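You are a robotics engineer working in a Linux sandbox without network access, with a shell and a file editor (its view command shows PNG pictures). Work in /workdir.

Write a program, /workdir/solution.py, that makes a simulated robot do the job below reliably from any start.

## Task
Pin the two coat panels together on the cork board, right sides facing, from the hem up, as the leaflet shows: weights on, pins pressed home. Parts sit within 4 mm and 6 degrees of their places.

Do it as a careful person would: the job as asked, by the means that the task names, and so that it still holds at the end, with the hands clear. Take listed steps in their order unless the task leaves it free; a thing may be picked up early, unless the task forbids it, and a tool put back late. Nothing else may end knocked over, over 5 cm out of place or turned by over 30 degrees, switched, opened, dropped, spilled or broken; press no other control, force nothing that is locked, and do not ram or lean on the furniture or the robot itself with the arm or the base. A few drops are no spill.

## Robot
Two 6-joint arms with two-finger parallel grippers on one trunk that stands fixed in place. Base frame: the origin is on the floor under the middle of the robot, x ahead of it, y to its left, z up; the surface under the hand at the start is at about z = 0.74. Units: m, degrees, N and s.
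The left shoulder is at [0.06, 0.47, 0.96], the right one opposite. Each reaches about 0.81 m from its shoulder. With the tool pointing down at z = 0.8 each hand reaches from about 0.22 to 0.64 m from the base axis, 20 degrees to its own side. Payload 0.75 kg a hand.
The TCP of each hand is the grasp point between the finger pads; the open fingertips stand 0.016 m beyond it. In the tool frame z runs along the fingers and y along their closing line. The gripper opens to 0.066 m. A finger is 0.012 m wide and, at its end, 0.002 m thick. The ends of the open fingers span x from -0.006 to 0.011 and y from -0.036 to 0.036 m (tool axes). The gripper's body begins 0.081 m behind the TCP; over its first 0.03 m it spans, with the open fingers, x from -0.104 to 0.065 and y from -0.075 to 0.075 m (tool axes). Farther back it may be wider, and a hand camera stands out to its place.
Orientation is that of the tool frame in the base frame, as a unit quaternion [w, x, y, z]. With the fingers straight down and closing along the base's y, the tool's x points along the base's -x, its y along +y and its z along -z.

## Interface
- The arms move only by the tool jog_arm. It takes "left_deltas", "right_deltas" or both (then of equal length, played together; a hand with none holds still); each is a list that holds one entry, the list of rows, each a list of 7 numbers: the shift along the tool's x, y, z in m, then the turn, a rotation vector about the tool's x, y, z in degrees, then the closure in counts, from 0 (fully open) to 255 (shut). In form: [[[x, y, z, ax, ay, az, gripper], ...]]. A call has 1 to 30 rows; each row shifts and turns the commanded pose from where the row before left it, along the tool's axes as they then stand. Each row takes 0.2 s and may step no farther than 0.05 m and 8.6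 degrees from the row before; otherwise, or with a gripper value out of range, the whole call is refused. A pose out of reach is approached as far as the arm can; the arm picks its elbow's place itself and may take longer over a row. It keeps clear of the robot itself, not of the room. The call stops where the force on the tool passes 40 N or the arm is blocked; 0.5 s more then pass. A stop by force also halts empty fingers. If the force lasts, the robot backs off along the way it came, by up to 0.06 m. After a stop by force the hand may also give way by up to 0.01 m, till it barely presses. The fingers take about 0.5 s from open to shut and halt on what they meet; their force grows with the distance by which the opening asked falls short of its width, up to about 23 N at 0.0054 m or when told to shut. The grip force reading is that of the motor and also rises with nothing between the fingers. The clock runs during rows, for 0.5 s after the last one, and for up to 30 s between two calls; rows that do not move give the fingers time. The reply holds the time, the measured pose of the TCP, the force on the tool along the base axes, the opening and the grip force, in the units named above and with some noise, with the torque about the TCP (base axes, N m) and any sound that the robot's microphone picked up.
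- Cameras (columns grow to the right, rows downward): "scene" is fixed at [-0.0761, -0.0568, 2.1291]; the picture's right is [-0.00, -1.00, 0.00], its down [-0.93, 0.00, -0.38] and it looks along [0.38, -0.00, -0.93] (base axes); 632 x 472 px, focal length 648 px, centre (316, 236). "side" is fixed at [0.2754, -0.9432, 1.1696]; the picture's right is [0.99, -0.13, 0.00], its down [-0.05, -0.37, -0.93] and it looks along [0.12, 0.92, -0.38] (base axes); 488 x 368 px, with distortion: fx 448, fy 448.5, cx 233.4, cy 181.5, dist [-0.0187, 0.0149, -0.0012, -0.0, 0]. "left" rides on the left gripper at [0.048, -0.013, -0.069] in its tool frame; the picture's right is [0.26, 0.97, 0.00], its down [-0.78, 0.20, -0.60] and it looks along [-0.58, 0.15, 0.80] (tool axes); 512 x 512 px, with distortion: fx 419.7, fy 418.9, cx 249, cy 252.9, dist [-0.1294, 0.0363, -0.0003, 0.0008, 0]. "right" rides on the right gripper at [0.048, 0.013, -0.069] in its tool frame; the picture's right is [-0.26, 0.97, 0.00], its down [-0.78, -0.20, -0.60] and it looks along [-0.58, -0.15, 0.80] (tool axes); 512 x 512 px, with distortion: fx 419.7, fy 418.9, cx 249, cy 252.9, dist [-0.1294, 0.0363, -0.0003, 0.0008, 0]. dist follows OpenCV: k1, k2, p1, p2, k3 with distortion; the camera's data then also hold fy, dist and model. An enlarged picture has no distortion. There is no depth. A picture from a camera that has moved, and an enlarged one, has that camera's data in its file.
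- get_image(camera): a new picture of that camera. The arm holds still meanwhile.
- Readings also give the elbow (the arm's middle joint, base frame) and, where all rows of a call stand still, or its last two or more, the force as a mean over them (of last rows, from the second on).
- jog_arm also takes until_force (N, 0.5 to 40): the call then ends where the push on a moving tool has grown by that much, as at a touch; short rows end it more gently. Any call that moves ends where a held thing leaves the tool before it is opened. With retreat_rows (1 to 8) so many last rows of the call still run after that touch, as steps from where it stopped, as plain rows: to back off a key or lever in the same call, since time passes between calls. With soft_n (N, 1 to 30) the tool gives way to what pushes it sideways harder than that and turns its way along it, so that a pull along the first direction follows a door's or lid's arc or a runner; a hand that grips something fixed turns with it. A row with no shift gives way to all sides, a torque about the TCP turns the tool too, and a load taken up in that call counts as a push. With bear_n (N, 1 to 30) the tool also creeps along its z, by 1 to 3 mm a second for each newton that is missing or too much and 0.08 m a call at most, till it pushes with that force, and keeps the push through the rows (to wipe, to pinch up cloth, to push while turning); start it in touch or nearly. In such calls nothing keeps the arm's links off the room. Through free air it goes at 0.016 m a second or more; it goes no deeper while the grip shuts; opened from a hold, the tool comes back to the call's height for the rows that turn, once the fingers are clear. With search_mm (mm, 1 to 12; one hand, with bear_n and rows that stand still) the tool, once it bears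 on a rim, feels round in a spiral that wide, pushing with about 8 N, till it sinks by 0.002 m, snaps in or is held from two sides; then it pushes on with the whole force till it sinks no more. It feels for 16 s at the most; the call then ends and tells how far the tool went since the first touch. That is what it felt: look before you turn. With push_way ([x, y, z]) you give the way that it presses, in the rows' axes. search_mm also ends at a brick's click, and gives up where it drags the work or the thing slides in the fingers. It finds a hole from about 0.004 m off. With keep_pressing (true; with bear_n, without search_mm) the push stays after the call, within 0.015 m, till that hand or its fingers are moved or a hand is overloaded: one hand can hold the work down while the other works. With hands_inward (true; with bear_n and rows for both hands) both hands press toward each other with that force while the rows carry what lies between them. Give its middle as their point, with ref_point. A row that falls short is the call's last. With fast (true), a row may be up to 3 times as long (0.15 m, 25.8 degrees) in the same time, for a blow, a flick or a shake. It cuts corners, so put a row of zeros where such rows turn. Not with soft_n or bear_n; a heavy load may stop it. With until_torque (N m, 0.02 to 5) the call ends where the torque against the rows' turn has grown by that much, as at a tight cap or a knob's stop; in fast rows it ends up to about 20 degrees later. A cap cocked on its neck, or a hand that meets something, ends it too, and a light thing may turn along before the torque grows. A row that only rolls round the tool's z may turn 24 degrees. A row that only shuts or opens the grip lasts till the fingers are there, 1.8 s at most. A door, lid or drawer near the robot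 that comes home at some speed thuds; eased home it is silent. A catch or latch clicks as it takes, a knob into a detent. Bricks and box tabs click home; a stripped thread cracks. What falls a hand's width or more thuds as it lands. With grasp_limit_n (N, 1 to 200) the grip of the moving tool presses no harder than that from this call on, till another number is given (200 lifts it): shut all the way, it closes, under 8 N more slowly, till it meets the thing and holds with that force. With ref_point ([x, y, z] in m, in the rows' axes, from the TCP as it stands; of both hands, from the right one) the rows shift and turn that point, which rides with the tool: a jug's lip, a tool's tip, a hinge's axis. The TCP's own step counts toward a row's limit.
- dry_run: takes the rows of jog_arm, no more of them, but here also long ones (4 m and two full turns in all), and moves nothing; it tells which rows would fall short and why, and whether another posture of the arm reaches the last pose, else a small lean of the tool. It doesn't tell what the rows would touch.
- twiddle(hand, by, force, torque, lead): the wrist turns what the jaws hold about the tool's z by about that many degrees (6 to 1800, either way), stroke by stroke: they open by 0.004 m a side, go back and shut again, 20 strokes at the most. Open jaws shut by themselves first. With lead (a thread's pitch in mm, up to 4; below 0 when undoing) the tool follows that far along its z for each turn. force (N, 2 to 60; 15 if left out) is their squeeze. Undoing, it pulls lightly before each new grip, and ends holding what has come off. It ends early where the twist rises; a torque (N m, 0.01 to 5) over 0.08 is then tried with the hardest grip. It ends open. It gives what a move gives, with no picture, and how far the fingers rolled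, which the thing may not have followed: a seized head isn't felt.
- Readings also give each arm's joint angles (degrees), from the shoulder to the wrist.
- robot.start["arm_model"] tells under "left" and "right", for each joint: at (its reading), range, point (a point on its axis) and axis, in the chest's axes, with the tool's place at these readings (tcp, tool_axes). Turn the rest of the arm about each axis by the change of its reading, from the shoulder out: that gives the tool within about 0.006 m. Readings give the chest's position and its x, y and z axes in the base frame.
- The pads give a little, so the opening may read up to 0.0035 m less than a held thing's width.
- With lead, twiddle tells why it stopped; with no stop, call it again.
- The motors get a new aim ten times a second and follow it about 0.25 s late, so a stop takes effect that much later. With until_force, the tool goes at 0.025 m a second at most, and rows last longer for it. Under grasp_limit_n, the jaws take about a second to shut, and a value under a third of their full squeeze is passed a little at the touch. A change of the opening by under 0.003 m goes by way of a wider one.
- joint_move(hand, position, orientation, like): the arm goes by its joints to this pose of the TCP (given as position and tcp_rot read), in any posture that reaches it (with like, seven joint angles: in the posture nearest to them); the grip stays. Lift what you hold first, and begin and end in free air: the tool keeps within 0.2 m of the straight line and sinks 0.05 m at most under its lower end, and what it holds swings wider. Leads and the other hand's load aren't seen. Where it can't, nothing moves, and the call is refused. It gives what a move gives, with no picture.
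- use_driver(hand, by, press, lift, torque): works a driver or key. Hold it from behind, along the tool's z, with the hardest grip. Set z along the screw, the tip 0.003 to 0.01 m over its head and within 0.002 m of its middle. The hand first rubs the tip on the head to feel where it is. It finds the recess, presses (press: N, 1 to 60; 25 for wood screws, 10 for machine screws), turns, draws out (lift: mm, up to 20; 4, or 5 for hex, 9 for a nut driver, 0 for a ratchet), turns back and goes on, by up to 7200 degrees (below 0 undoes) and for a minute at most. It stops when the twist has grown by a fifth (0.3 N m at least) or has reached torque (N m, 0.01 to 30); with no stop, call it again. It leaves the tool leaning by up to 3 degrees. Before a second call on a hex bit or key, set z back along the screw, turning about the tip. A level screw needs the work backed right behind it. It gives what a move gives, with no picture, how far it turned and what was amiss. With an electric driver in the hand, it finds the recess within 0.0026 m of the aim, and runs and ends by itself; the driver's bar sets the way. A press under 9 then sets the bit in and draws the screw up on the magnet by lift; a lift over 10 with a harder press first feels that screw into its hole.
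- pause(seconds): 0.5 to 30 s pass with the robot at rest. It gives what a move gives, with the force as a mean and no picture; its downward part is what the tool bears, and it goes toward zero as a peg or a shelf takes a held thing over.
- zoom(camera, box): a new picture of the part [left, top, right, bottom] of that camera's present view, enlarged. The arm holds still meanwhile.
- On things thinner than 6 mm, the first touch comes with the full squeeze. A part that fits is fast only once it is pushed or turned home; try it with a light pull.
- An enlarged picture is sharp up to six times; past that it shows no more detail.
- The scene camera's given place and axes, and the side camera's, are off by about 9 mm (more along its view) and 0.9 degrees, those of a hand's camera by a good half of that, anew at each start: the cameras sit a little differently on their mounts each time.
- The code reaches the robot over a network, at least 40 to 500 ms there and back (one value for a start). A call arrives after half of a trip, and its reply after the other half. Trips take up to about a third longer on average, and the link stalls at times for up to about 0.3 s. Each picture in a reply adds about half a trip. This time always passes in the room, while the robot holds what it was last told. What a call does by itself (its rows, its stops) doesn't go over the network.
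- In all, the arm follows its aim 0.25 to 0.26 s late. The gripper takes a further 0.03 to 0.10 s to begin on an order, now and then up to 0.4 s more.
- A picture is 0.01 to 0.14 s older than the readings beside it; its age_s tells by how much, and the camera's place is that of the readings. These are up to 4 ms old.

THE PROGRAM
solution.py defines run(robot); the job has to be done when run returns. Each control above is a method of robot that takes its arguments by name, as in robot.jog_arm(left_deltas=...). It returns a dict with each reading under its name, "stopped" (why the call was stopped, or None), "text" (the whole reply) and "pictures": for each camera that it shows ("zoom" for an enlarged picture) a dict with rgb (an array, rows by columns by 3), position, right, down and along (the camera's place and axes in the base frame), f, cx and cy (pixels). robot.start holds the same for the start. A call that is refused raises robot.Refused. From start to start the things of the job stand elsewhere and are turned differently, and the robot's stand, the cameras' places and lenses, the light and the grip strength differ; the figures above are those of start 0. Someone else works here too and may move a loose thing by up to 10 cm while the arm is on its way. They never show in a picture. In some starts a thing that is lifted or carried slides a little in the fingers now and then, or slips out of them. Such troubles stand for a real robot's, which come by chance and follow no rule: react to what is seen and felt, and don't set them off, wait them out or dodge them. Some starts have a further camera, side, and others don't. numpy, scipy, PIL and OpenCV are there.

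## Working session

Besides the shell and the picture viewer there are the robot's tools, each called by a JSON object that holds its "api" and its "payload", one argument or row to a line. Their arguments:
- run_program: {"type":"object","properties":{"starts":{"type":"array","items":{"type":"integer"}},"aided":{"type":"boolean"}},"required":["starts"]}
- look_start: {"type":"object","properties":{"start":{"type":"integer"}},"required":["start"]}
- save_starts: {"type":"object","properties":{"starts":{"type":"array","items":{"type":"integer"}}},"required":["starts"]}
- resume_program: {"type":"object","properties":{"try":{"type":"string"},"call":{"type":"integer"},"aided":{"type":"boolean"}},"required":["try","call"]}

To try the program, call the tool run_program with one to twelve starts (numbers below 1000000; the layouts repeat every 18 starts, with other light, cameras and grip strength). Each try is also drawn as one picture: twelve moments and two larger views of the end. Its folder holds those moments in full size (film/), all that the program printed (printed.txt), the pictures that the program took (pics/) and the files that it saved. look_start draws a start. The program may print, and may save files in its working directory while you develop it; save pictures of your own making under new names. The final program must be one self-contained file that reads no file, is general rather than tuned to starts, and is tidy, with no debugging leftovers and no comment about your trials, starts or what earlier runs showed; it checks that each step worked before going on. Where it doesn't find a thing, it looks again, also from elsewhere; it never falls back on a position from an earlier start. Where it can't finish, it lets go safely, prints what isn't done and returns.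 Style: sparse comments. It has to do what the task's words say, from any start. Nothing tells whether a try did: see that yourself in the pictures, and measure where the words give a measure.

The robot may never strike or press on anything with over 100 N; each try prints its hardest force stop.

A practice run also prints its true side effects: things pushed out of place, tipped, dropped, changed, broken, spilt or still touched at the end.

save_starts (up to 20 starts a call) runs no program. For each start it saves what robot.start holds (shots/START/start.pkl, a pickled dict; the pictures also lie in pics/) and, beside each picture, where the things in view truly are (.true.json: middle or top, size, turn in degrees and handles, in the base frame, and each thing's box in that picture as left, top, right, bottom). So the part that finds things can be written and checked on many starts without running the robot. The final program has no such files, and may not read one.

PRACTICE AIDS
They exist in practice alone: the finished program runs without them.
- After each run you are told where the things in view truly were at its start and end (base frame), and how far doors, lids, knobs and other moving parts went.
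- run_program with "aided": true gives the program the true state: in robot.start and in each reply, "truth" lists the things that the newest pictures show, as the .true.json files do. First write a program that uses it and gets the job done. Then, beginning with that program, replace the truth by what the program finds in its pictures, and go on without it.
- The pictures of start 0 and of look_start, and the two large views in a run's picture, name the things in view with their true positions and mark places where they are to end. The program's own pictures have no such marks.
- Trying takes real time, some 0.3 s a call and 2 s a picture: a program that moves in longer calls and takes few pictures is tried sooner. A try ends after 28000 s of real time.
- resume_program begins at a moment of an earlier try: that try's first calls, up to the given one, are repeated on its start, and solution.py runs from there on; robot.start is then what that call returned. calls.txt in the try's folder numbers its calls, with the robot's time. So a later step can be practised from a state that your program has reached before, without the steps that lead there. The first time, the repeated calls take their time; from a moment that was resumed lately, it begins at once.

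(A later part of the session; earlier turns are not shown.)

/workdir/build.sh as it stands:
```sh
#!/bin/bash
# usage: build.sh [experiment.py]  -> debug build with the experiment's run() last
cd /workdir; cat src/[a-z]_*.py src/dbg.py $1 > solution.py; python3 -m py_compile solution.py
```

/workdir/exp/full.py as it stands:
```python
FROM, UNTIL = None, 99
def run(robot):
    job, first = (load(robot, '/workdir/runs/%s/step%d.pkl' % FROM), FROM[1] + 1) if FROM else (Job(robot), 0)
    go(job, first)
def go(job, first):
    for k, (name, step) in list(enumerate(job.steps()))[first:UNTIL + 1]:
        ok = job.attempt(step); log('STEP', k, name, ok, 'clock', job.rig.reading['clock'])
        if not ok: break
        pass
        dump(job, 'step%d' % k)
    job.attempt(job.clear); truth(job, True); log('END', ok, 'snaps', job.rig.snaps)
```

```bash
cd /workdir && cat src/h_things.py; cat S L R K
```

```text
    def find_loose(self, views, area):
        room, points = self.room(), plane(*area, 0.001, 0.008)
        for kind in (Weight("brass"), Pin("red"), Pin("white")):
            taken = [apply(thing.pose, 0.7 * thing.surface) for thing in self.loose + self.placed]
            poses = kind.search(views, room, points, np.concatenate([apply(self.board, DOTS), *taken]))
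            self.loose += [type(kind)(kind.colour, pose, views[0].pose[:3, 3]) for pose in poses]
        log('loose', *['%s%s%s' % (t.colour[0], (t.pose[:3, 3] * 1000).round().astype(int), '^' * int(abs(t.pose[2, 2]) > .5)) for t in self.loose])  # DBG

    def further_looks(self):
        """Views with the areas that they show: wider from above, then with the hands' cameras."""
        self.only()
        yield self.overhead.look(plane(*WIDER_AREA, 0.005, 0), 4.0), WIDER_AREA
        for y, x in product((-0.33, -0.16, 0, -0.5, 0.16, 0.33), (-0.12, 0.1)):
            arm, target = self.arms[y <= 0], np.array([x, y, 0])
            for _, q in ranked((strain(q), q) for q in self.viewpoints(arm, [target]))[:1]:
                self.only(arm)
                arm.grip(FULL_OPENING)
                self.travel(arm, q)
                yield [arm.photo()], (target - 0.14, target + 0.14)

    def supply(self, kind):
        """The loose things of one kind, looked for anew if none is known."""
        looks = self.further_looks()
        while not (things := [thing for thing in self.loose if thing.name == kind.name]):
            look = next(looks, None)
            if look is None:
                raise Failure(f"no {kind.name} is in sight")
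            self.find_loose(*look)
        return things

    def roll(self, arm, room, pose, width, hold, rise=None, extra=lambda tool: 0):
        """(cost, pose) of the best way round to grip or leave a round thing that has a pose."""
        options = []
        turns = np.arange(0, 360, 15)
        if abs(pose[2, 2]) > 0.98:
            turns = heading(pose[:2, :2].T @ (pose - arm.stand)[:2, 3]) + np.r_[-24:25:4, 30:331:15]
        for turn in turns:
            turned = pose @ frame(rotation=rot(Z, turn))
            tool = turned @ hold
            if tool[2, 2] < -0.45:
                way = lead_in(tool) if rise is None else rise
                failed = sum(3 + 4 * (norm(twist_between(tool, other)[3:]) < 0.25)
                             for other in self.shunned if norm(apply(tool, TIP) - apply(other, TIP)) < 0.012)
                options.append((arm.access(tool, way)[0] + (tool[2, 1] / 0.3) ** 2 + failed + extra(tool), turned, way))
        best = np.inf, pose
        for cost, turned, way in ranked(options):
            if cost < best[0]:
                cost += crowding(room, turned @ hold, width, way)
                best = (cost, turned) if cost < best[0] else best
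        return best

    def close_up(self, arm, thing, margin=0.01):
        reach = norm(thing.profile).max() + margin
        return arm.photo(thing.pose[:3, 3] + reach * np.r_[np.eye(3), -np.eye(3)] @ arm.pose[:3, :3].T)

    def inspect(self, arm, thing):
        """Corrects the pose of a round thing at rest with a hand's camera."""
        view, room, spot = self.close_up(arm, thing), self.room(thing), thing.pose[:3, 3]
        case('inspect', [view], room, thing)  # DBG
        _, pose = max((thing.settle(view, room, spot, spot - thing.seen_from, widths)
                       for widths in (ROUGH, SHARP)), key=lambda found: found[0])
        log('inspect', thing.name, spot * 1000, 'now', (pose - thing.pose)[:3, 3] * 1000, angle(thing.pose[:3, 2], pose[:3, 2]))  # DBG
        drawn(view, thing, pose, 'take')  # DBG
        if not thing.shown(view, room, pose, 0.38, 0.15):
            self.shunned.append(shifted(arm.pose, -lead_in(arm.pose)))
            raise Failure(f"the {thing.name} is not where it was")
        thing.pose, thing.seen_from = pose, view.pose[:3, 3]

    def held(self, arm, thing, hold):
        """Checks how a round thing sits in the hand."""
        thing.pose = arm.pose @ inv(hold)
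        view, room = self.close_up(arm, thing, 0.003), self.room(thing)
        if arm.opening < 0.015:
            view.hidden = []
        thing.pose = arm.pose @ inv(hold)
        case('held', [view], room, thing)  # DBG
        pose = thing.refine([view], room, thing.pose, IN_HAND, (0, -14, 14))
        seen, ray = thing.shown(view, room, pose), unit((pose - view.pose)[:3, 3])
        pose = shifted(pose, ray * (ray @ (thing.pose - pose)[:3, 3]))
        log('held', show(inv(thing.pose) @ pose), arm.opening)  # DBG
        drawn(view, thing, pose, 'held')  # DBG
        if not arm.gripping:
            raise Failure(f"the {thing.name} slipped")
        if seen:
            # It is midway between the fingers, which shows where these are.
            arm.skew = np.clip(arm.skew + 0.7 * Y * (inv(arm.pose) @ pose)[1, 3], -0.002, 0.002)
            thing.pose = pose
        return inv(thing.pose) @ arm.pose

    def seize(self, arm, thing, width, hold):
        self.only(arm)
        room = self.room(thing)
        expected, pose = self.roll(arm, room, thing.pose, width + SLACK, hold)
        arm.grip(width + SLACK)
        self.approach(arm, pose @ hold, rise=lead_in(pose @ hold))
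        self.inspect(arm, thing)
        cost, pose = self.roll(arm, room, thing.pose, width + SLACK, hold,
                               extra=lambda tool: (norm(twist_between(arm.pose, tool)[3:]) / 0.2) ** 2)
        if cost >= expected + 10:
            raise Surprise(f"the {thing.name} cannot be gripped as planned")
        tool = pose @ hold
        if norm(twist_between(arm.pose, tool)[3:]) > 0.15:
            self.approach(arm, tool, rise=lead_in(tool))
        thing.pose = pose
        return self.close_on(arm, thing, width, tool)

    def close_on(self, arm, thing, width, tool):
        """Closes a hand on a round thing; returns how it is held."""
        arm.glide(shifted(tool, 0.35 * lead_in(tool)), step=0.008)
        armstate(arm, shifted(tool, 0.35 * lead_in(tool)))  # DBG
        for _ in range(2):
            arm.glide(tool, step=0.004)
            armstate(arm, tool)  # DBG
            if (miss := norm(apply(arm.pose, TIP) - apply(tool, TIP))) < 0.0012:
                break
        if miss > 0.004 or abs(arm.grip(width - 0.008, 4) - width) > 0.004:
            self.shunned.append(tool)
            raise Failure(f"the {arm.name} hand missed the {thing.name}")
        armstate(arm, tool)  # DBG
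        slip = (apply(inv(tool) @ arm.pose, TIP) - TIP) * (1, 0, 1)
        hold, arm.berth = inv(thing.pose) @ tool @ frame(slip), arm.pose
        arm.load = apply(inv(hold), np.r_[thing.surface, [thing.profile[0, 1] * Z]])
        return hold

    def tug(self, arm, tool, heights, seconds=0):
        """Pulls a pin lightly upward from a pose; tells whether it came along."""
        for height in heights:
            goal = shifted(tool, height * Z)
            arm.glide(goal, step=0.003, free=False)
            if seconds:
                self.rig.call("pause", seconds=seconds)
            log('   tug', height * 1000, (apply(arm.pose, TIP) - apply(tool, TIP)) * 1000, angle(arm.pose[:3, 2], -Z), arm.read('force'), arm.opening * 1000)  # DBG
            if not arm.gripping:
                raise Failure("the pin slipped")
            if norm(apply(arm.pose, TIP) - apply(goal, TIP)) > 0.004:
                return False
        return True

    def stand_up(self, arm, pin):
        """Swings a pin that hangs in the side of the block round its needle, till it stands in the top."""
        def tool():
            return reaching(apply(pin.pose, 0.001 * Z), lean(heading(-pin.pose[:3, 2]), 15), min(0.006, pin.pose[2, 3] - 0.003))

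        sighting = pin.seen_from, pin.pose[:3, 3]
        arm.grip(pin.width + SLACK)
        self.approach(arm, tool(), rise=lead_in(tool()))
        self.inspect(arm, pin)
        pin.pose = frame(crossing(pin.seen_from, pin.pose[:3, 3], *sighting), pin.pose[:3, :3])
        log('   crossing', show(pin.pose), pin.hangs())  # DBG
        if not pin.hangs():
            raise Surprise(f"the {pin.name} does not hang in the block")
        head = inv(self.close_on(arm, pin, pin.width, tool()))[:3, 3]
        arm.berth, spoke = None, 0.0125 * pin.pose[:3, 2]
        pivot, axis = pin.pose[:3, 3] - spoke, unit(np.cross(spoke, Z))
        arm.glide(*(placing(head, pivot + rot(axis, turn) @ spoke, rot(axis, turn / 2) @ tool()[:3, :3])
                    for turn in range(10, 91, 10)), step=0.002, free=False)
        if not arm.gripping:
            raise Failure(f"the {pin.name} slipped")
        pin.pose = frame(apply(arm.pose, head))
        log('   stood', (pin.pose[:3, 3] - pivot) * 1000, arm.read('force'), arm.opening * 1000)  # DBG
        arm.rest()
        self.let_go(arm, 2 * SLACK)
        truth(self, True)  # DBG

    def levers(self, arm, pin, yaws):
        """Ways to lever a stuck pin out over the rim of its foot: (cost, arc of tool poses)."""
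        room, foot = self.room(pin), apply(pin.pose, pin.foot)
        for yaw, side, tilt in product(yaws, (-1, 1), (0, 10, 20, 30)):
            way, tool = side * rot(Z, yaw) @ Y, reaching(foot, lean(yaw, tilt), 0)
            pivot = lift(foot, BLOCK_TOP) + (0.007 - 0.6 * (foot[2] - BLOCK_TOP)) * way
            arc = [placing(pivot, pivot, rot(np.cross(Z, way), turn)) @ tool for turn in LEVER]
            lack = max(0.003 - room.gap(apply(arc[-3], hand_points(pin.width)[1])), 0)
            cost = way[1] * (foot[1] - BLOCK[:, 1].mean()) / 0.015 + (tilt / 25) ** 2 + (lack / 0.005) ** 2
            yield cost + max(arm.access(pose, 0.01 * Z)[0] for pose in arc), arc

    def pry(self, arm, pin):
        """Grips a stuck pin deeply, rolls the hand slowly over till it comes out, and lays it aside."""
        if hung := pin.pose[2, 2] < 0.5:
            self.stand_up(arm, pin)
        for yaws in ([0], [-90, 90]):
            arc, = cheapest(self.levers(arm, pin, yaws), f"free the {pin.name}")
            self.approach(arm, arc[0], rise=lead_in(arc[0]))
            if not hung:
                self.inspect(arm, pin)
                arc, = cheapest(self.levers(arm, pin, yaws), f"free the {pin.name}")
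            hold = self.close_on(arm, pin, pin.width, arc[0])
            log('lever', show(arc[0]), arc[-1][:3, 2])  # DBG
            arm.berth = None
            self.tug(arm, arc[1], mm(6), 4)
            if arm.opening > pin.width + 0.0007:
                # The needle does not give this way, and so the head wedges the fingers apart.
                arm.glide(arc[0], step=0.003, free=False)
            else:
                self.tug(arm, arc[2], mm(6), 4)
                if any(self.tug(arm, pose, mm(8, 16), 6) for pose in arc[3:] + arc[-1:]):
                    return self.lay_aside(arm, pin, hold)
                self.let_go(arm, 0.012)
                break
            self.let_go(arm)
        raise Failure(f"the {pin.name} does not come out of the block")

    def free_pins(self):
        """Draws out any pin that hangs in the side of the block, before it sinks deeper."""
        for _ in range(6):
            for pin in [thing for thing in self.loose if isinstance(thing, Pin) and thing.hangs()][:1]:
                try:
                    self.pry(self.right, pin)
                except Surprise:
                    continue
                except Failure as failure:
                    print(f"Setback: {failure}.")
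                self.recover()

    def free_spots(self):
        room = self.room()
        return [spot for spot in STAGES
                if room.floor(np.concatenate([circle(spot, radius) for radius in mm(6, 13, 20)])).max() < 0.001]

    def asides(self, arm, thing, hold):
        """Ways to let go of a held thing at a free place: (cost, its pose)."""
        room = self.room(thing)
        for (k, spot), (tilt, height) in product(enumerate(self.free_spots()), thing.slants):
            place = frame(lift(spot, height), rot(Z, arm.bearing(lift(spot))) @ rot(Y, -tilt))
            cost, place = self.roll(arm, room, place, thing.width + SLACK, hold, RISE)
            yield cost + k + abs(tilt - thing.slants[0][0]) / 20, place

    def lay_aside(self, arm, thing, hold):
        arm.berth = cheapest(self.asides(arm, thing, hold), f"put the {thing.name} down")[0] @ hold
        self.put_back(arm)

    def take(self, arm, thing, width, hold):
        hold = self.seize(arm, thing, width, hold)
        in_block = isinstance(thing, Pin) and outside(BLOCK, apply(thing.pose, thing.point))[0] < 0.007
        if in_block and not any(self.tug(arm, arm.berth, mm(5.5, 12)) for _ in range(2)):
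            self.shunned.append(arm.berth)
            self.let_go(arm)
            self.pry(arm, thing)
            raise Failure(f"the {thing.name} was stuck in the block")
        arm.glide(shifted(arm.berth, RISE), step=0.008)
        return self.held(arm, thing, hold)

    def put_back(self, arm):
        self.approach(arm, arm.berth)
        arm.glide(shifted(arm.berth, 0.001 * Z), step=0.005, free=False)
        self.let_go(arm)

    def let_go(self, arm, slack=SLACK):
        arm.release(slack)
        arm.glide(shifted(arm.pose, lead_in(arm.pose)), step=0.006)

    def put(self, arm, thing, width, hold, place):
        room = self.room(thing)
        place, = cheapest([self.roll(arm, room, place, width + SLACK, hold, RISE)], f"put the {thing.name} down")
        self.approach(arm, place @ hold, thing)
        arm.glide(shifted(place @ hold, 0.012 * Z))
        hold = self.held(arm, thing, hold)
        arm.glide(shifted(place @ hold, 0.003 * Z), step=0.004)
        armstate(arm, place @ hold)  # DBG
        arm.glide(place @ hold, step=0.002, free=False)
        armstate(arm, place @ hold)  # DBG
        thing.pose = place
        self.let_go(arm)

    def seating(self, arm, room, seat, width, hold):
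        """(cost, pose) of the best way round to bring a held thing to its seat, or else nearly there."""
        best = np.inf, seat
        for short in mm(0, 2.5, 4):
            if best[0] > short / 0.001:
                cost, pose = self.roll(arm, room, shifted(seat, short * Z), width + 0.002, hold, 0.025 * Z,
                                       lambda tool: (heading(tool[:3, 2] + 0.01 * X) / 80) ** 6 + short / 0.001)
                best = (cost, shifted(pose, -short * Z)) if cost < best[0] else best
        return best

    def pickups(self, things, holds, count):
        """The best ways to get one of the things into one of the holds: (cost, arm, thing, width, hold)."""
        options, rooms = [], [self.room(thing) for thing in things]
        for (cost, arm, width, hold), (thing, room) in product(ranked(holds), zip(things, rooms)):
            if len(options) < count or cost < options[-1][0]:
                cost += self.roll(arm, room, thing.pose, width + SLACK, hold)[0]
                options = ranked(options + [(cost, arm, thing, width, hold)])[:count]
        return options

    def restage(self, things, holds):
        """Moves one of the things to a free place, where it can be taken in one of the holds."""
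        firsts = self.pickups(things, [(cost, arm, width, hold) for arm in self.arms
                                       for cost, width, hold in things[0].grasps(False)], 5)
        holds = ranked({hold[1]: hold for hold in holds[::-1]}.values())
        room, options = self.room(), []
        for spot in self.free_spots():
            poses = [frame(lift(spot, height), rot(Z, yaw) @ rot(X, tilt))
                     for tilt, height in things[0].reposes for yaw in range(0, 360, 20 if tilt else 360)]
            seconds = self.pickups([type(things[0])("", pose) for pose in poses], holds, 8)
            options += [(cost + then + self.roll(arm, room, staged.pose, width + SLACK, hold, RISE)[0],
                         arm, thing, width, hold, staged.pose)
                        for cost, arm, thing, width, hold in firsts for then, _, staged, _, _ in seconds]
            if any(option[0] < firsts[0][0] + holds[0][0] + 4 for option in options):
                break
        arm, thing, width, hold, place = cheapest(options, f"get hold of a {things[0].name}")
        log('restage', arm.name, thing.name, show(thing.pose), 'to', show(place), 'hold', show(hold))  # DBG
        self.put(arm, thing, width, self.take(arm, thing, width, hold), place)

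    def obtain(self, things, holds):
        """Takes one of the things in one of the holds, by way of a free place if need be: (arm, thing, hold)."""
        for _ in range(5):
            with suppress(Surprise):
                direct = self.pickups(things, holds, 1)
                if holds and (not direct or direct[0][0] > holds[0][0] + 7):
                    self.restage(things, holds)
                    direct = self.pickups(things, holds, 1)
                arm, thing, width, hold = cheapest(direct, f"set a {things[0].name}")
                log('fetch', arm.name, thing.name, direct[0][0], 'tilt', angle(hold[:3, 2], -Z), 'h', apply(hold, TIP)[2] * 1000)  # DBG
                return arm, thing, self.take(arm, thing, width, hold)
        raise Failure(f"it is not clear how the {things[0].name} lies")

    def fetch(self, kind, seat):
        """Takes a loose thing in a hold that suits its seat."""
        things = self.supply(kind)
        things = self.on_board(things) or things
        room = self.room(*things)
        return self.obtain(things, ranked((cost + self.seating(arm, room, seat, width, hold)[0], arm, width, hold)
                                          for arm in self.arms for cost, width, hold in kind.grasps(True)))

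    def right_weight(self, weight):
        """Sets a fallen weight down on its rim, from where it tips back onto its foot."""
        holds = ranked((cost + min((then for then, _ in self.asides(arm, weight, hold)), default=np.inf), arm, width, hold)
                       for arm in self.arms for cost, width, hold in weight.grasps(False) if abs(hold[2, 2]) < 0.3)
        self.lay_aside(*self.obtain([weight], holds))
        self.recover()

    def standing(self, kind, seat, within):
        """A loose thing of this kind that stands upright at a seat, if there is one."""
        return next((thing for thing in self.loose if thing.name == kind.name and abs(thing.pose[2, 2]) > 0.98
                     and norm((thing.pose - seat)[:2, 3]) < within), None)

    def set_weight(self, ring, tolerance):
        kind, seat = Weight("brass"), self.board @ frame(ring + THICK * Z - Weight.foot)
        if not self.standing(kind, seat, tolerance):
            for weight in [thing for thing in self.supply(kind) if thing.pose[2, 2] < 0.5][:1]:
                self.right_weight(weight)
            arm, weight, hold = self.fetch(kind, seat)
            self.put(arm, weight, weight.width, hold, seat)
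            self.inspect(arm, weight)
        if not (weight := self.standing(kind, seat, tolerance)):
            raise Failure("the weight is not on its ring")
        log('WEIGHT', (weight.pose - seat)[:3, 3] * 1000, angle(weight.pose[:3, 2], Z))  # DBG
        self.loose.remove(weight)
        self.placed.append(weight)
#!/bin/bash
# S runprefix : short summary of each try
for d in /workdir/runs/$1*; do echo "== $(basename $d)"; grep -A12 Traceback $d/printed.txt | tail -6
grep -E "${2:-FAILURE|STOPPED|END}" $d/log.txt | tr -s ' ' | sed -E 's/\[ /[/g; s/ \]/]/g' | cut -c1-170
grep STEP $d/log.txt | sed -E 's/^\[([0-9]+) ([0-9]+)\/[0-9]+\] STEP ([0-9]+).*/\3:\1@\2/' | xargs
grep TRUTH $d/log.txt | tail -1 | tr -s ' ' | sed -E 's/\[ /[/g; s/ \]/]/g'; done
#!/bin/bash
# L [regex to show] [run dir glob] : latest log
d=$(ls -d /workdir/runs/${2:-}* | tail -1); tail -8 $d/printed.txt
if [ -n "$1" ]; then grep -E "$1" $d/log.txt; else grep -vE "\] +(fix|cheapest|shown|seen|board|dump|[lr] miss|NOTE|hole|press [035].0) " $d/log.txt; fi | tr -s ' ' | sed -E 's/^\[([0-9]+) [0-9\/]+\]/\1/; s/\[ /[/g; s/ \]/]/g' | cut -c1-330
#!/bin/bash
# R run from to [exclude regex]
awk -F'[][ ]' -v a=$2 -v b=$3 '$2>=a && $2<=b' /workdir/runs/$1/log.txt | grep -vE "\] +(${4:-fix|cheapest|seen|board|dump})" | tr -s ' ' | sed -E 's/^\[([0-9]+) [0-9\/]+\]/\1/; s/\[ /[/g; s/ \]/]/g' | cut -c1-${W:-170}
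#!/bin/bash
# K run from to [cols] [scale] [regex]: montage of the debug pictures in a range of calls
cd /workdir/runs/$1; f=$(ls k*.png | grep -E "${6:-.}" | awk -v a=$2 -v b=$3 '{n=substr($0,2)+0} n>=a && n<=b' | sort -V); python3 /workdir/mont.py /workdir/tmp/m.png ${4:-5} ${5:-0.5} $f
```

```bash
cd /workdir && ./build.sh exp/full.py && cp -r src tmp/src_056
```

```text
(no output)
```

{"api": "run_program", "payload": {
  "starts": [74,79,82,88],
  "aided": true
}}

```text
start 74: the program ran to its end; ended at 1604 s after 667 calls; force stops 0; side effects: none; picture: runs/056_start74/film.png
truly, at the start (base frame, m): trial side panel middle [0.443, 0.226, 0.764], turned -90.0 degrees; trial front panel middle [0.443, -0.179, 0.764], turned 90.0 degrees; brass cloth weight middle [0.277, 0.347, 0.765], turned -121.0 degrees; brass cloth weight middle [0.488, 0.335, 0.765], turned 14.0 degrees; push pin middle [0.265, -0.297, 0.754], turned -143.0 degrees; push pin middle [0.277, -0.396, 0.754], turned -15.0 degrees; push pin middle [0.345, -0.26, 0.754], turned 96.0 degrees; push pin middle [0.434, -0.402, 0.754], turned 159.0 degrees; push pin middle [0.426, -0.276, 0.754], turned -99.0 degrees; push pin middle [0.489, -0.388, 0.755], turned -18.0 degrees; push pin middle [0.481, -0.252, 0.754], turned 114.0 degrees; push pin middle [0.517, -0.381, 0.754], turned -147.0 degrees; push pin middle [0.564, -0.312, 0.754], turned -144.0 degrees; seam kit board middle [0.44, 0.01, 0.752], turned -90.0 degrees; pinning board middle [0.44, 0.01, 0.761], turned -90.0 degrees
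truly, at the end (base frame, m): trial side panel middle [0.443, 0.011, 0.766], turned -90.0 degrees; trial front panel middle [0.443, -0.018, 0.768], turned -90.0 degrees; brass cloth weight middle [0.389, 0.026, 0.783], turned -161.0 degrees; brass cloth weight middle [0.327, 0.034, 0.783], turned -29.0 degrees; push pin middle [0.315, -0.041, 0.772], turned -173.0 degrees; push pin middle [0.493, -0.018, 0.772], turned 160.0 degrees; push pin middle [0.344, -0.037, 0.772], turned 136.0 degrees; push pin middle [0.404, -0.027, 0.772], turned 141.0 degrees; push pin middle [0.434, -0.022, 0.773], turned 168.0 degrees; push pin middle [0.374, -0.032, 0.772], turned 169.0 degrees; push pin middle [0.463, -0.018, 0.772], turned 171.0 degrees; push pin middle [0.523, -0.02, 0.772], turned 124.0 degrees; push pin middle [0.553, -0.016, 0.772], turned 170.0 degrees
Setback: the left hand missed the brass weight.

start 79: the program ran to its end; ended at 1587 s after 697 calls; force stops 0; side effects: none; picture: runs/056_start79/film.png
truly, at the start (base frame, m): trial side panel middle [0.443, 0.276, 0.764], turned -90.0 degrees; trial front panel middle [0.443, -0.129, 0.764], turned 90.0 degrees; brass cloth weight middle [0.394, 0.472, 0.765], turned 33.0 degrees; brass cloth weight middle [0.559, 0.413, 0.765], turned -83.0 degrees; push pin middle [0.304, -0.202, 0.754], turned -95.0 degrees; push pin middle [0.269, -0.284, 0.754], turned -48.0 degrees; push pin middle [0.364, -0.215, 0.754], turned -128.0 degrees; push pin middle [0.392, -0.341, 0.754], turned 105.0 degrees; push pin middle [0.43, -0.252, 0.768], turned -90.0 degrees; push pin middle [0.457, -0.376, 0.754], turned 95.0 degrees; push pin middle [0.48, -0.252, 0.768], turned -90.0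 degrees; push pin middle [0.516, -0.341, 0.754], turned 76.0 degrees; push pin middle [0.567, -0.26, 0.754], turned 90.0 degrees; seam kit board middle [0.44, 0.06, 0.752], turned -90.0 degrees; pinning board middle [0.44, 0.06, 0.761], turned -90.0 degrees
truly, at the end (base frame, m): trial side panel middle [0.442, 0.061, 0.766], turned -90.0 degrees; trial front panel middle [0.442, 0.033, 0.768], turned -90.0 degrees; brass cloth weight middle [0.385, 0.078, 0.783], turned -143.0 degrees; brass cloth weight middle [0.325, 0.085, 0.783], turned -150.0 degrees; push pin middle [0.432, 0.029, 0.773], turned 172.0 degrees; push pin middle [0.521, 0.03, 0.773], turned 151.0 degrees; push pin middle [0.402, 0.024, 0.772], turned 168.0 degrees; push pin middle [0.492, 0.033, 0.772], turned -49.0 degrees; push pin middle [0.313, 0.01, 0.773], turned -63.0 degrees; push pin middle [0.373, 0.019, 0.772], turned 141.0 degrees; push pin middle [0.343, 0.014, 0.772], turned -42.0 degrees; push pin middle [0.462, 0.032, 0.772], turned -14.0 degrees; push pin middle [0.551, 0.034, 0.772], turned 109.0 degrees
Setback: the brass weight slipped.
Setback: the brass weight slipped.
Setback: there is no way to get hold of a brass weight.

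start 82: the program ran to its end; ended at 1880 s after 732 calls; force stops 0; side effects: none; picture: runs/056_start82/film.png
truly, at the start (base frame, m): trial side panel middle [0.493, 0.176, 0.764], turned -90.0 degrees; trial front panel middle [0.493, -0.229, 0.764], turned 90.0 degrees; brass cloth weight middle [0.451, 0.377, 0.765], turned 78.0 degrees; brass cloth weight middle [0.575, 0.283, 0.765], turned -176.0 degrees; push pin middle [0.373, -0.312, 0.754], turned -102.0 degrees; push pin middle [0.316, -0.383, 0.754], turned -131.0 degrees; push pin middle [0.434, -0.332, 0.763], turned -180.0 degrees; push pin middle [0.405, -0.472, 0.754], turned 60.0 degrees; push pin middle [0.48, -0.353, 0.768], turned -90.0 degrees; push pin middle [0.492, -0.494, 0.754], turned -1.0 degrees; push pin middle [0.53, -0.353, 0.768], turned -90.0 degrees; push pin middle [0.521, -0.471, 0.755], turned -69.0 degrees; push pin middle [0.602, -0.324, 0.754], turned -108.0 degrees; pinning board middle [0.49, -0.04, 0.761], turned -90.0 degrees; seam kit board middle [0.49, -0.04, 0.752], turned -90.0 degrees
truly, at the end (base frame, m): trial side panel middle [0.494, -0.039, 0.766], turned -90.0 degrees; trial front panel middle [0.494, -0.067, 0.768], turned -90.0 degrees; brass cloth weight middle [0.376, -0.015, 0.783], turned 39.0 degrees; brass cloth weight middle [0.439, -0.024, 0.783], turned 152.0 degrees; push pin middle [0.373, -0.311, 0.755], turned -102.0 degrees; push pin middle [0.454, -0.076, 0.772], turned 18.0 degrees; push pin middle [0.433, -0.335, 0.769], turned 164.0 degrees; push pin middle [0.425, -0.081, 0.772], turned 140.0 degrees; push pin middle [0.365, -0.091, 0.772], turned -104.0 degrees; push pin middle [0.544,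 -0.067, 0.772], turned -138.0 degrees; push pin middle [0.395, -0.086, 0.772], turned -37.0 degrees; push pin middle [0.514, -0.067, 0.772], turned 163.0 degrees; push pin middle [0.484, -0.071, 0.772], turned 19.0 degrees
Setback: the white pin slipped.
Setback: the white pin is not where it was.
Setback: the white pin is not where it was.
Setback: the white pin is not where it was.
Setback: the white pin is not where it was.
Setback: the white pin is not where it was.
Setback: the wide panel is not where it was.
Setback: the white pin is not where it was.
Setback: the white pin slipped.
Setback: the white pin is not where it was.
Setback: the white pin is not where it was.
Setback: the white pin is not where it was.
Setback: the white pin is not where it was.
Setback: it is not clear how the white pin lies.

start 88: the program ran to its end; ended at 1666 s after 860 calls; force stops 0; side effects: none; picture: runs/056_start88/film.png
truly, at the start (base frame, m): trial side panel middle [0.543, 0.226, 0.764], turned -90.0 degrees; trial front panel middle [0.543, -0.179, 0.764], turned 90.0 degrees; brass cloth weight middle [0.391, 0.38, 0.765], turned 33.0 degrees; brass cloth weight middle [0.585, 0.411, 0.765], turned -94.0 degrees; push pin middle [0.397, -0.247, 0.754], turned -129.0 degrees; push pin middle [0.394, -0.411, 0.754], turned -29.0 degrees; push pin middle [0.48, -0.303, 0.768], turned -90.0 degrees; push pin middle [0.456, -0.395, 0.754], turned 100.0 degrees; push pin middle [0.53, -0.303, 0.768], turned -90.0 degrees; push pin middle [0.566, -0.372, 0.754], turned -66.0 degrees; push pin middle [0.559, -0.298, 0.769], turned 116.0 degrees; push pin middle [0.593, -0.451, 0.745], turned -125.0 degrees; push pin middle [0.666, -0.333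, 0.754], turned -173.0 degrees; pinning board middle [0.54, 0.01, 0.761], turned -90.0 degrees; seam kit board middle [0.54, 0.01, 0.752], turned -90.0 degrees
truly, at the end (base frame, m): trial side panel middle [0.543, 0.012, 0.766], turned -90.0 degrees; trial front panel middle [0.543, -0.016, 0.768], turned -89.0 degrees; brass cloth weight middle [0.488, 0.026, 0.783], turned 6.0 degrees; brass cloth weight middle [0.426, 0.035, 0.783], turned -138.0 degrees; push pin middle [0.533, -0.021, 0.772], turned -164.0 degrees; push pin middle [0.504, -0.026, 0.772], turned 168.0 degrees; push pin middle [0.444, -0.036, 0.772], turned -43.0 degrees; push pin middle [0.474, -0.031, 0.772], turned 139.0 degrees; push pin middle [0.414, -0.04, 0.772], turned -65.0 degrees; push pin middle [0.593, -0.017, 0.774], turned 168.0 degrees; push pin middle [0.563, -0.017, 0.772], turned 77.0 degrees; push pin middle [0.622, -0.019, 0.772], turned 127.0 degrees; push pin middle [0.652, -0.015, 0.773], turned -179.0 degrees
Setback: the white pin was stuck in the block.
Setback: the white pin is not where it was.
Setback: the pin does not go into its hole.
```

```bash
cd /workdir && ./S 056 && python3 tmp/strokes.py 056
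```

```text
== 056_start74
[169 768/78] FAILURE the left hand missed the brass weight 
[650 4251/318] END True snaps 9
0:15@89 1:36@187 2:57@252 3:57@252 4:94@412 5:145@679 6:162@750 7:203@893 8:260@1216 9:294@1485 10:333@1739 11:364@2013 12:410@2371 13:463@2808 14:517@3248 15:573@3752 16:630@4183 17:646@4227 18:646@4227 19:646@4227
[650 4251/318] TRUTH side [3 1 14] 0/0 front [3 -28 16] 0/0 b[1 0 31]/0 b[2 -1 31]/0 p[1 0 20]/0 p[0 0 20]/0 p[0 -1 20]/0 p[1 0 20]/0 p[1 -1 21]/0 p[0 0 20]/0 p[0 0 20]/0 p[1 0 20]/1 p[1 0 20]/1
== 056_start79
[148 596/79] STOPPED jog_arm stopped in row 1 (left hand): the held thing left the tool; the commanded p
[149 598/80] FAILURE the brass weight slipped 
[171 692/110] STOPPED jog_arm stopped in row 10 (left hand): the held thing left the tool; the commanded 
[172 693/110] FAILURE the brass weight slipped 
[197 775/140] STOPPED joint_move stopped (left hand): the held thing left the tool; the commanded pose is no
[219 823/162] FAILURE there is no way to get hold of a brass weight 
[684 3823/394] END True snaps 9
0:14@86 1:35@174 2:56@243 3:56@243 4:78@310 5:117@473 6:136@545 7:283@1052 8:318@1227 9:353@1408 10:385@1593 11:418@1826 12:467@2136 13:502@2391 14:553@2792 15:605@3330 16:663@3749 17:680@3798 18:680@3798 19:680@3798
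[684 3823/394] TRUTH side [2 1 14] 0/0 front [2 -27 16] 0/0 b[-3 2 31]/0 b[0 0 31]/0 p[-1 0 21]/0 p[-1 0 21]/1 p[-1 1 20]/0 p[-1 1 20]/0 p[-1 1 21]/0 p[-1 1 20]/0 p[-1 0 20]/0 p[-1 0 20]/0 p[-1 0 20]/1
== 056_start82
[60 304/58] STOPPED jog_arm stopped in row 29 (right hand): the held thing left the tool; the commanded
[148 759/220] FAILURE the wide panel is not where it was 
[150 762/220] STOPPED jog_arm stopped in row 1 (left hand): the held thing left the tool; the commanded p
[567 3583/415] FAILURE the white pin is not where it was 
[600 3981/449] STOPPED jog_arm stopped in row 30 (right hand): the held thing left the tool; the commanded
[600 3981/449] FAILURE the white pin slipped 
[615 4087/480] FAILURE the white pin is not where it was 
[637 4179/511] FAILURE the white pin is not where it was 
[652 4238/536] FAILURE the white pin is not where it was 
[682 4358/580] FAILURE the white pin is not where it was 
[716 4498/629] FAILURE it is not clear how the white pin lies 
[721 4510/629] END False snaps 7
0:11@87 1:31@180 2:51@246 3:141@726 4:193@931 5:245@1137 6:262@1199 7:280@1273 8:311@1452 9:353@1727 10:396@2154 11:425@2363 12:464@2733 13:506@3146 14:558@3532 15:717@4501
[721 4510/629] TRUTH side [4 1 14] 0/0 front [4 -27 16] 0/0 b[1 0 31]/0 b[1 0 31]/0 p[-117 -271 3]/90 p[1 1 20]/0 p[-57 -295 17]/25 p[1 1 20]/0 p[1 0 20]/0 p[1 1 20]/0 p[1 0 20]/0 p[1 1 20]/0 p[1 1 20]/0
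== 056_start88
[260 1229/105] FAILURE the white pin was stuck in the block 
[504 3104/222] FAILURE the white pin is not where it was 
[624 4097/298] FAILURE the pin does not go into its hole 
[846 5321/395] END True snaps 9
0:15@79 1:36@166 2:57@224 3:57@224 4:89@336 5:145@617 6:162@671 7:180@730 8:216@873 9:309@1503 10:352@1809 11:391@2139 12:443@2729 13:498@3079 14:724@4698 15:777@4970 16:825@5250 17:841@5291 18:841@5291 19:841@5291
[846 5321/395] TRUTH side [3 2 14] 0/0 front [3 -26 16] 1/0 b[0 0 31]/0 b[1 0 31]/0 p[0 1 20]/0 p[1 1 20]/0 p[0 0 20]/0 p[0 1 20]/0 p[0 1 20]/0 p[0 1 22]/0 p[0 1 20]/0 p[0 1 20]/1 p[0 1 21]/1
45 strokes 34 ok; poise mean [ 0.1 -0.1 -0. ] first stage [ 0.1 -0.   5.5] [0.8 0.6 0.8] poises 4.711111111111111
first-stage heights [ 0  0  8 21  2  3  0  0]
82 2 r 49.0 [ 0.1 -0.3  0.4] nar [-0.2 -0. ] wid [0.4 0.1] -> [ 1.5  0.6 10.2] 
82 3 r 49.0 [-0.4 -0.  -0.6] nar [-0.3  0. ] wid [0.1 0.1] -> [ 2.4  0.5 10.1] 
82 5 r 49.0 [ 0.3 -0.3 -0.3] nar [-0.3  0. ] wid [0.2 0.1] -> [ 2.2  0.9 10.4] 
82 6 r 49.0 [ 0.2 -0.2  0. ] nar [-0.4  0. ] wid [0.2 0.1] -> [ 1.7  1.3 10.7] 
88 3 r 54.0 [0.2 0.6 0.2] nar [-0.3 -0.3] wid [0.2 0.4] -> [ 1.8  0.9 10. ] 
88 5 r 44.0 [-0.   0.8 -0.3] nar [-0.4 -0.2] wid [0.2 0.4] -> [ 1.1  2.1 11. ] 
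88 7 r 49.0 [ 0.1 -0.5  0.8] nar [-0.2  0.1] wid [0.1 0.5] -> [0.7 0.6 9.6] 
88 7 r 49.0 [0.6 0.3 0.2] nar [-0.2  0.1] wid [0.1 0.5] -> [0.5 0.7 5.6] [1.1 1.9 5.4]
88 7 r 49.0 [ 0.6 -0.4 -0. ] nar [-0.2  0.1] wid [0.1 0.5] -> [1.4 1.3 9.9] 
88 7 r 49.0 [ 0.1  0.  -1.2] nar [-0.2  0.1] wid [0.1 0.5] -> [-0.1  1.2  9.7] 
88 7 r 49.0 [ 0.3  0.1 -1. ] nar [-0.1 -0.2] wid [0.6 0.4] -> [0.2 1.  9.7] 

74 9 fail 0 poise [ 0.3 -0.3 -0.1] first [ 0.4 -0.3  5.5] [0.5 0.6 1. ] last [ 0.4 -0.2 -0.7] [0.4 0.4 0.6]
79 9 fail 0 poise [ 0.4 -0.1 -0.1] first [ 0.9 -0.6  5.3] [0.6 0.3 0.6] last [ 1.  -1.1 -1.1] [0.3 0.4 0.8]
82 7 fail 4 poise [-0.1  0.1  0.2] first [-0.8  0.6  5.4] [0.4 0.3 1. ] last [-0.8  0.8 -0.5] [0.4 0.4 0.3]
88 9 fail 7 poise [-0.1  0.  -0. ] first [-0.4  0.3  5.5] [0.3 0.5 0.6] last [-0.2  0.1 -0.6] [0.3 0.5 0.6]
```

```bash
cd /workdir && for d in runs/050* runs/056*; do echo $d $(grep END $d/log.txt | cut -c1-40) $(stat -c '%y' $d/log.txt | cut -c12-19) $(stat -c '%y' $d/step0.pkl | cut -c12-19); done
```

```text
runs/050_start209 [580 2418/275] END True snaps 9 10:07:29 09:29:58
runs/050_start54 [715 3316/309] END True snaps 9 10:22:51 09:29:58
runs/050_start56 [645 2525/511] END False snaps 5 10:09:18 09:30:06
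runs/050_start59 [650 2895/345] END True snaps 9 10:15:27 09:29:54
runs/050_start60 [683 3204/318] END True snaps 9 10:21:01 09:30:12
runs/050_start61 [301 1395/408] END False snaps 0 09:50:05 09:29:06
runs/050_start63 [546 2351/400] END False snaps 6 10:06:49 09:30:05
runs/050_start67 [927 5131/649] END False snaps 7 10:52:43 09:29:37
runs/050_start68 [693 2700/340] END True snaps 9 10:11:50 09:28:43
runs/050_start70 [805 3977/465] END False snaps 8 10:33:54 09:30:08
runs/050_start71 [640 2707/315] END True snaps 9 10:11:57 09:29:15
runs/050_start75 [552 2777/272] END True snaps 9 10:13:07 09:29:04
runs/056_start74 [650 4251/318] END True snaps 9 13:48:55 12:39:33
runs/056_start79 [684 3823/394] END True snaps 9 13:41:48 12:39:31
runs/056_start82 [721 4510/629] END False snaps 7 13:53:16 12:39:33
runs/056_start88 [846 5321/395] END True snaps 9 14:06:47 12:39:25
```

```bash
cd /workdir && W=200 ./R 056_start82 50 150 "fix|cheapest|seen|board|dump|starts"
```

```text
51 STEP 2 calibrate the right arm True clock 133.3
54 inspect white pin [-53.96 -285.3 5.5] now [-1.73 -1.76 7.5] 0.899
54 shown white pin 0.754 1.0 129 [-55.7 -287.1 13.] [0.3 -127.2 -127.2] [-0. 1. -0.]
54 crossing [-55.5 -286.4 13.9] [0.3 -127.2 -127.2] True
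55 r miss [0.5 -0.2 -0.9] 0.2 F [3 2 0] o 18.2
56 r miss [-0.3 -0.9 -1.2] 0.1 F [0 1 0] o 18.2
57 r miss [0.1 -0.3 -0.4] 0.1 F [2 1 -1] o 18.2
58 r miss [-0.7 -0.3 -0.2] 0.2 F [0 0 0] o 9.9
60 STOPPED jog_arm stopped in row 29 (right hand): the held thing left the tool; the commanded
60 RAISED the white pin slipped
71 narrow panel 0.946 [0.1 -216.3 -4.] [180. 0.1 -0.]
71 wide panel 0.84 [-0.1 215.3 -2.] [-0. 0. 0.]
71 shown brass weight 0.697 0.738 271 [-38.9 417.1 14.] [-0. 0. 0.] [0. 0. 1.]
71 shown brass weight 0.69 0.714 268 [85.2 322.8 14.] [0. 0. -0.] [0. -0. 1.]
71 shown red pin 0.673 1.0 105 [-9.8 -312.2 24.] [-0.9 -0.4 -0.] [-0.01 0.01 1.]
71 shown red pin 0.564 1.0 142 [-121.8 -270. 5.5] [63.3 -77.9 -77.9] [-0.98 0.21 0.]
71 shown red pin 0.544 1.0 144 [107.4 -281.7 5.5] [59.7 -82.5 -82.5] [-0.95 0.31 0.]
71 shown white pin 0.783 1.0 142 [-80.7 -434.3 5.5] [81. 46.5 46.5] [0.86 -0.5 0.]
71 shown white pin 0.731 1.0 144 [26.5 -433.1 5.5] [78.2 -53. -53.] [-0.93 -0.37 0.]
71 shown white pin 0.725 1.0 136 [-170.1 -346.1 5.5] [84.1 38. 38.] [0.75 -0.66 0.]
71 shown white pin 0.716 1.0 105 [2.4 -454.3 -0.] [179.3 -0. 1.] [0.01 -0.01 -1.]
71 shown white pin 0.704 1.0 104 [40.4 -312.2 24.] [0.3 -1.3 -0.] [-0.02 -0. 1.]
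71 shown white pin 0.667 1.0 95 [-52.3 -286.2 5.5] [7.7 123.6 123.6] [0.12 0.99 0.]
71 loose b[-39 417 14]^ b[85 323 14]^ r[-10 -312 24]^ r[-122 -270 6] r[107 -282 5] w[-81 -434 5] w[26 -433 6] w[-170 -346 5] w[2 -454 0]^ w[40 -312 24]^ w[-52 -286 5]
74 inspect white pin [-52.31 -286.18 5.5] now [-2.19 -5.22 15.] 33.641
74 shown white pin 0.267 0.919 107 [-54.5 -291.4 20.5] [26.5 -112.5 -112.5] [-0.45 0.89 -0.]
74 RAISED the white pin is not where it was
85 narrow panel 0.932 [0.1 -216.3 -4.] [180. 0.1 -0.]
85 wide panel 0.843 [-0.1 215.4 -2.] [-0. 0. 0.]
85 shown brass weight 0.704 0.762 271 [-39. 417. 14.] [0. -0. -0.] [-0. -0. 1.]
85 shown brass weight 0.692 0.738 268 [85.1 322.8 14.] [0. -0. 0.] [-0. -0. 1.]
85 shown red pin 0.671 1.0 104 [-9.7 -312.2 24.] [-1.2 -1. -0.] [-0.02 0.02 1.]
85 shown red pin 0.567 1.0 142 [-121.8 -270. 5.5] [63.2 -77.9 -77.9] [-0.98 0.21 0.]
85 shown red pin 0.549 1.0 146 [107.6 -281.8 5.5] [60.1 -82. -82.] [-0.95 0.3 0.]
85 shown white pin 0.783 1.0 142 [-80.6 -434.2 5.5] [81.1 46.2 46.2] [0.86 -0.51 0.]
85 shown white pin 0.733 1.0 144 [26.5 -433.1 5.5] [78. -53.4 -53.4] [-0.93 -0.36 -0.]
85 shown white pin 0.755 1.0 136 [-170. -346.1 5.5] [83.9 38.4 38.4] [0.76 -0.65 -0.]
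85 shown white pin 0.724 1.0 105 [2.5 -454.2 0.] [179.8 -0. 0.4] [0. -0. -1.]
85 shown white pin 0.709 1.0 105 [40.5 -312.1 24.] [-0.2 -2. 0.] [-0.03 0. 1.]
85 shown white pin 0.668 1.0 93 [-52.3 -286.3 5.5] [6.8 124.1 124.1] [0.11 0.99 0.]
85 loose b[-39 417 14]^ b[85 323 14]^ r[-10 -312 24]^ r[-122 -270 6] r[108 -282 5] w[-81 -434 5] w[26 -433 5] w[-170 -346 5] w[3 -454 0]^ w[41 -312 24]^ w[-52 -286 5]
88 inspect white pin [-52.34 -286.28 5.5] now [-2.94 -5.1 15.] 23.516
88 shown white pin 0.255 0.9 106 [-55.3 -291.4 20.5] [17.9 -118. -118.] [-0.3 0.96 0.]
88 RAISED the white pin is not where it was
99 narrow panel 0.929 [0.1 -216.3 -4.] [180. 0.1 -0.]
99 wide panel 0.846 [-0.1 215.4 -2.] [-0. 0. 0.]
99 shown brass weight 0.696 0.738 271 [-39.1 417.1 14.] [-0. -0. -0.] [-0. 0. 1.]
99 shown brass weight 0.695 0.714 268 [85.1 323.1 14.] [-0. -0. -0.] [-0. 0. 1.]
99 shown red pin 0.671 1.0 105 [-9.8 -312.2 24.] [-1.1 0. -0.] [0. 0.02 1.]
99 shown red pin 0.562 1.0 146 [107.6 -281.7 5.5] [60.1 -82. -82.] [-0.95 0.3 0.]
99 shown red pin 0.566 1.0 142 [-121.8 -270. 5.5] [63.3 -77.9 -77.9] [-0.98 0.21 0.]
99 shown white pin 0.781 1.0 142 [-80.5 -434.3 5.5] [81.1 46.2 46.2] [0.86 -0.51 -0.]
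99 shown white pin 0.758 1.0 136 [-170. -346.1 5.5] [83.9 38.4 38.4] [0.76 -0.65 -0.]
99 shown white pin 0.727 1.0 144 [26.5 -433.1 5.5] [78.1 -53.4 -53.4] [-0.93 -0.36 0.]
99 shown white pin 0.729 1.0 104 [2.5 -454.3 -0.] [179.7 0. 2.] [0.02 -0.01 -1.]
99 shown white pin 0.711 1.0 105 [40.6 -312.2 24.] [0. -2. 0.] [-0.04 -0. 1.]
99 shown white pin 0.671 1.0 94 [-52.3 -286.3 5.5] [7.7 123.6 123.6] [0.12 0.99 0.]
99 loose b[-39 417 14]^ b[85 323 14]^ r[-10 -312 24]^ r[108 -282 5] r[-122 -270 6] w[-81 -434 5] w[-170 -346 5] w[27 -433 6] w[3 -454 0]^ w[41 -312 24]^ w[-52 -286 6]
102 inspect white pin [-52.26 -286.26 5.5] now [-3.29 -5.56 15.] 23.582
102 shown white pin 0.277 0.925 104 [-55.6 -291.8 20.5] [17.2 -118.4 -118.4] [-0.28 0.96 -0.]
102 RAISED the white pin is not where it was
113 narrow panel 0.929 [0.1 -216.3 -4.] [180. 0.1 -0.]
113 wide panel 0.84 [-0.1 215.4 -2.] [-0. 0. 0.]
113 shown brass weight 0.699 0.738 271 [-39.1 417.1 14.] [-0. -0. -0.] [-0. 0. 1.]
113 shown brass weight 0.682 0.762 268 [85.1 322.9 14.] [0. -0. 0.] [-0. -0. 1.]
113 shown red pin 0.686 1.0 105 [-9.7 -312.3 24.] [-1.1 0.2 -0.] [0. 0.02 1.]
113 shown red pin 0.569 1.0 146 [107.6 -281.8 5.5] [60.1 -82. -82.] [-0.95 0.3 0.]
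113 shown red pin 0.567 1.0 142 [-121.8 -270. 5.5] [63.3 -77.9 -77.9] [-0.98 0.21 0.]
113 shown white pin 0.781 1.0 142 [-80.6 -434.2 5.5] [81.1 46.2 46.2] [0.86 -0.51 0.]
113 shown white pin 0.761 1.0 136 [-170. -346.1 5.5] [83.9 38.4 38.4] [0.76 -0.65 -0.]
113 shown white pin 0.726 1.0 144 [26.5 -433.1 5.5] [78.2 -53. -53.] [-0.93 -0.37 0.]
113 shown white pin 0.729 1.0 105 [2.4 -454.2 -0.] [179.8 0. 0.4] [0. -0. -1.]
113 shown white pin 0.716 1.0 104 [40.6 -312.1 24.] [0.3 -2. 0.] [-0.04 -0. 1.]
113 shown white pin 0.667 1.0 94 [-52.2 -286.3 5.5] [8.2 123.3 123.3] [0.13 0.99 0.]
113 loose b[-39 417 14]^ b[85 323 14]^ r[-10 -312 24]^ r[108 -282 5] r[-122 -270 6] w[-81 -434 5] w[-170 -346 5] w[26 -433 6] w[2 -454 0]^ w[41 -312 24]^ w[-52 -286 5]
116 inspect white pin [-52.17 -286.33 5.5] now [-3.24 -5.16 15.] 25.546
116 shown white pin 0.281 0.949 98 [-55.4 -291.5 20.5] [18.6 -117.6 -117.6] [-0.31 0.95 0.]
116 RAISED the white pin is not where it was
127 narrow panel 0.939 [0.1 -216.3 -4.] [180. 0.1 -0.]
127 wide panel 0.849 [-0.1 215.4 -2.] [-0. 0. 0.]
127 shown brass weight 0.698 0.762 271 [-39. 417. 14.] [-0. 0. 0.] [0. 0. 1.]
127 shown brass weight 0.693 0.738 268 [85. 323. 14.] [0. -0. 0.] [-0. -0. 1.]
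127 shown red pin 0.677 1.0 105 [-9.7 -312.2 24.] [-0.9 -0.2 -0.] [-0. 0.02 1.]
127 shown red pin 0.563 1.0 142 [-121.8 -270.1 5.5] [63.5 -77.5 -77.5] [-0.98 0.2 0.]
127 shown red pin 0.553 1.0 147 [107.5 -281.9 5.5] [60.7 -81.2 -81.2] [-0.96 0.28 0.]
127 shown white pin 0.782 1.0 142 [-80.6 -434.2 5.5] [81.1 46.2 46.2] [0.86 -0.51 0.]
127 shown white pin 0.756 1.0 136 [-170. -346.1 5.5] [83.9 38.4 38.4] [0.76 -0.65 -0.]
127 shown white pin 0.727 1.0 143 [26.5 -432.9 5.5] [77.9 -53.6 -53.6] [-0.93 -0.36 -0.]
127 shown white pin 0.723 1.0 105 [2.5 -454.3 0.] [179.5 -0. 0.8] [0.01 -0.01 -1.]
127 shown white pin 0.716 1.0 105 [40.6 -312.2 24.] [0. -2. 0.] [-0.04 -0. 1.]
127 shown white pin 0.663 1.0 94 [-52.4 -286.3 5.5] [7.4 123.7 123.7] [0.12 0.99 -0.]
127 loose b[-39 417 14]^ b[85 323 14]^ r[-10 -312 24]^ r[-122 -270 6] r[108 -282 5] w[-81 -434 5] w[-170 -346 5] w[26 -433 5] w[2 -454 0]^ w[41 -312 24]^ w[-52 -286 6]
130 inspect white pin [-52.38 -286.29 5.5] now [-2.86 -5.37 15.] 23.921
130 shown white pin 0.283 0.921 102 [-55.2 -291.7 20.5] [17.7 -118.1 -118.1] [-0.29 0.96 0.]
130 RAISED the white pin is not where it was
141 narrow panel 0.936 [0.1 -216.3 -4.] [180. 0.1 -0.]
141 wide panel 0.843 [-0.1 215.4 -2.] [-0. 0. 0.]
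141 shown brass weight 0.701 0.738 271 [-39.1 417.1 14.] [-0. 0. -0.] [0. 0. 1.]
141 shown brass weight 0.685 0.762 268 [85. 323.1 14.] [0. -0. -0.] [-0. -0. 1.]
141 shown red pin 0.563 1.0 146 [107.4 -281.9 5.5] [60.5 -81.5 -81.5] [-0.96 0.29 0.]
141 shown red pin 0.673 1.0 105 [-9.7 -312.2 24.] [-0.9 -0.2 -0.] [-0. 0.02 1.]
141 shown red pin 0.565 1.0 142 [-121.8 -270. 5.5] [63.3 -77.9 -77.9] [-0.98 0.21 0.]
141 shown white pin 0.784 1.0 142 [-80.6 -434.2 5.5] [81.1 46.2 46.2] [0.86 -0.51 0.]
141 shown white pin 0.757 1.0 136 [-170.1 -346.1 5.5] [84.1 37.9 37.9] [0.75 -0.66 -0.]
141 shown white pin 0.728 1.0 144 [26.4 -433.1 5.5] [78.1 -53.4 -53.4] [-0.93 -0.36 0.]
141 shown white pin 0.722 1.0 105 [2.4 -454.3 -0.] [179.6 -0. 1.9] [0.02 -0.01 -1.]
141 shown white pin 0.717 1.0 105 [40.6 -312.2 24.] [0. -2. 0.] [-0.04 -0. 1.]
141 shown white pin 0.663 1.0 94 [-52.2 -286.3 5.5] [7.6 123.7 123.7] [0.12 0.99 0.]
141 loose b[-39 417 14]^ b[85 323 14]^ r[107 -282 5] r[-10 -312 24]^ r[-122 -270 6] w[-81 -434 5] w[-170 -346 6] w[26 -433 6] w[2 -454 0]^ w[41 -312 24]^ w[-52 -286 5]
141 STEP 3 free the pins True clock 389.7
141 carry left 0.059 [33.7 -8.6 12.8] [0.8 138. -0.3]
144 glance 1.0 [-1. -0.1 0.6] [0. 0.1 0.1]
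145 l miss [-0.4 -0. -0.6] 0.2 F [1 0 -1] o 66.1
148 glance 0.307 [0.1 3.1 0.] [-0.4 0.7 -2.1]
148 RAISED the wide panel is not where it was
148 FAILURE the wide panel is not where it was 
149 TRUTH side [8 216 12] -1/0 front [3 -189 12] 180/180 b[-39 417 13]/0 b[85 323 13]/0 p[-117 -272 3]/90 p[-175 -343 3]/90 p[-56 -293 15]/53 p[-86 -432 3]/90 p[-10 -313 16]/0 p[2 -454 2]/180 p[40 -31
150 STOPPED jog_arm stopped in row 1 (left hand): the held thing left the tool; the commanded p
```

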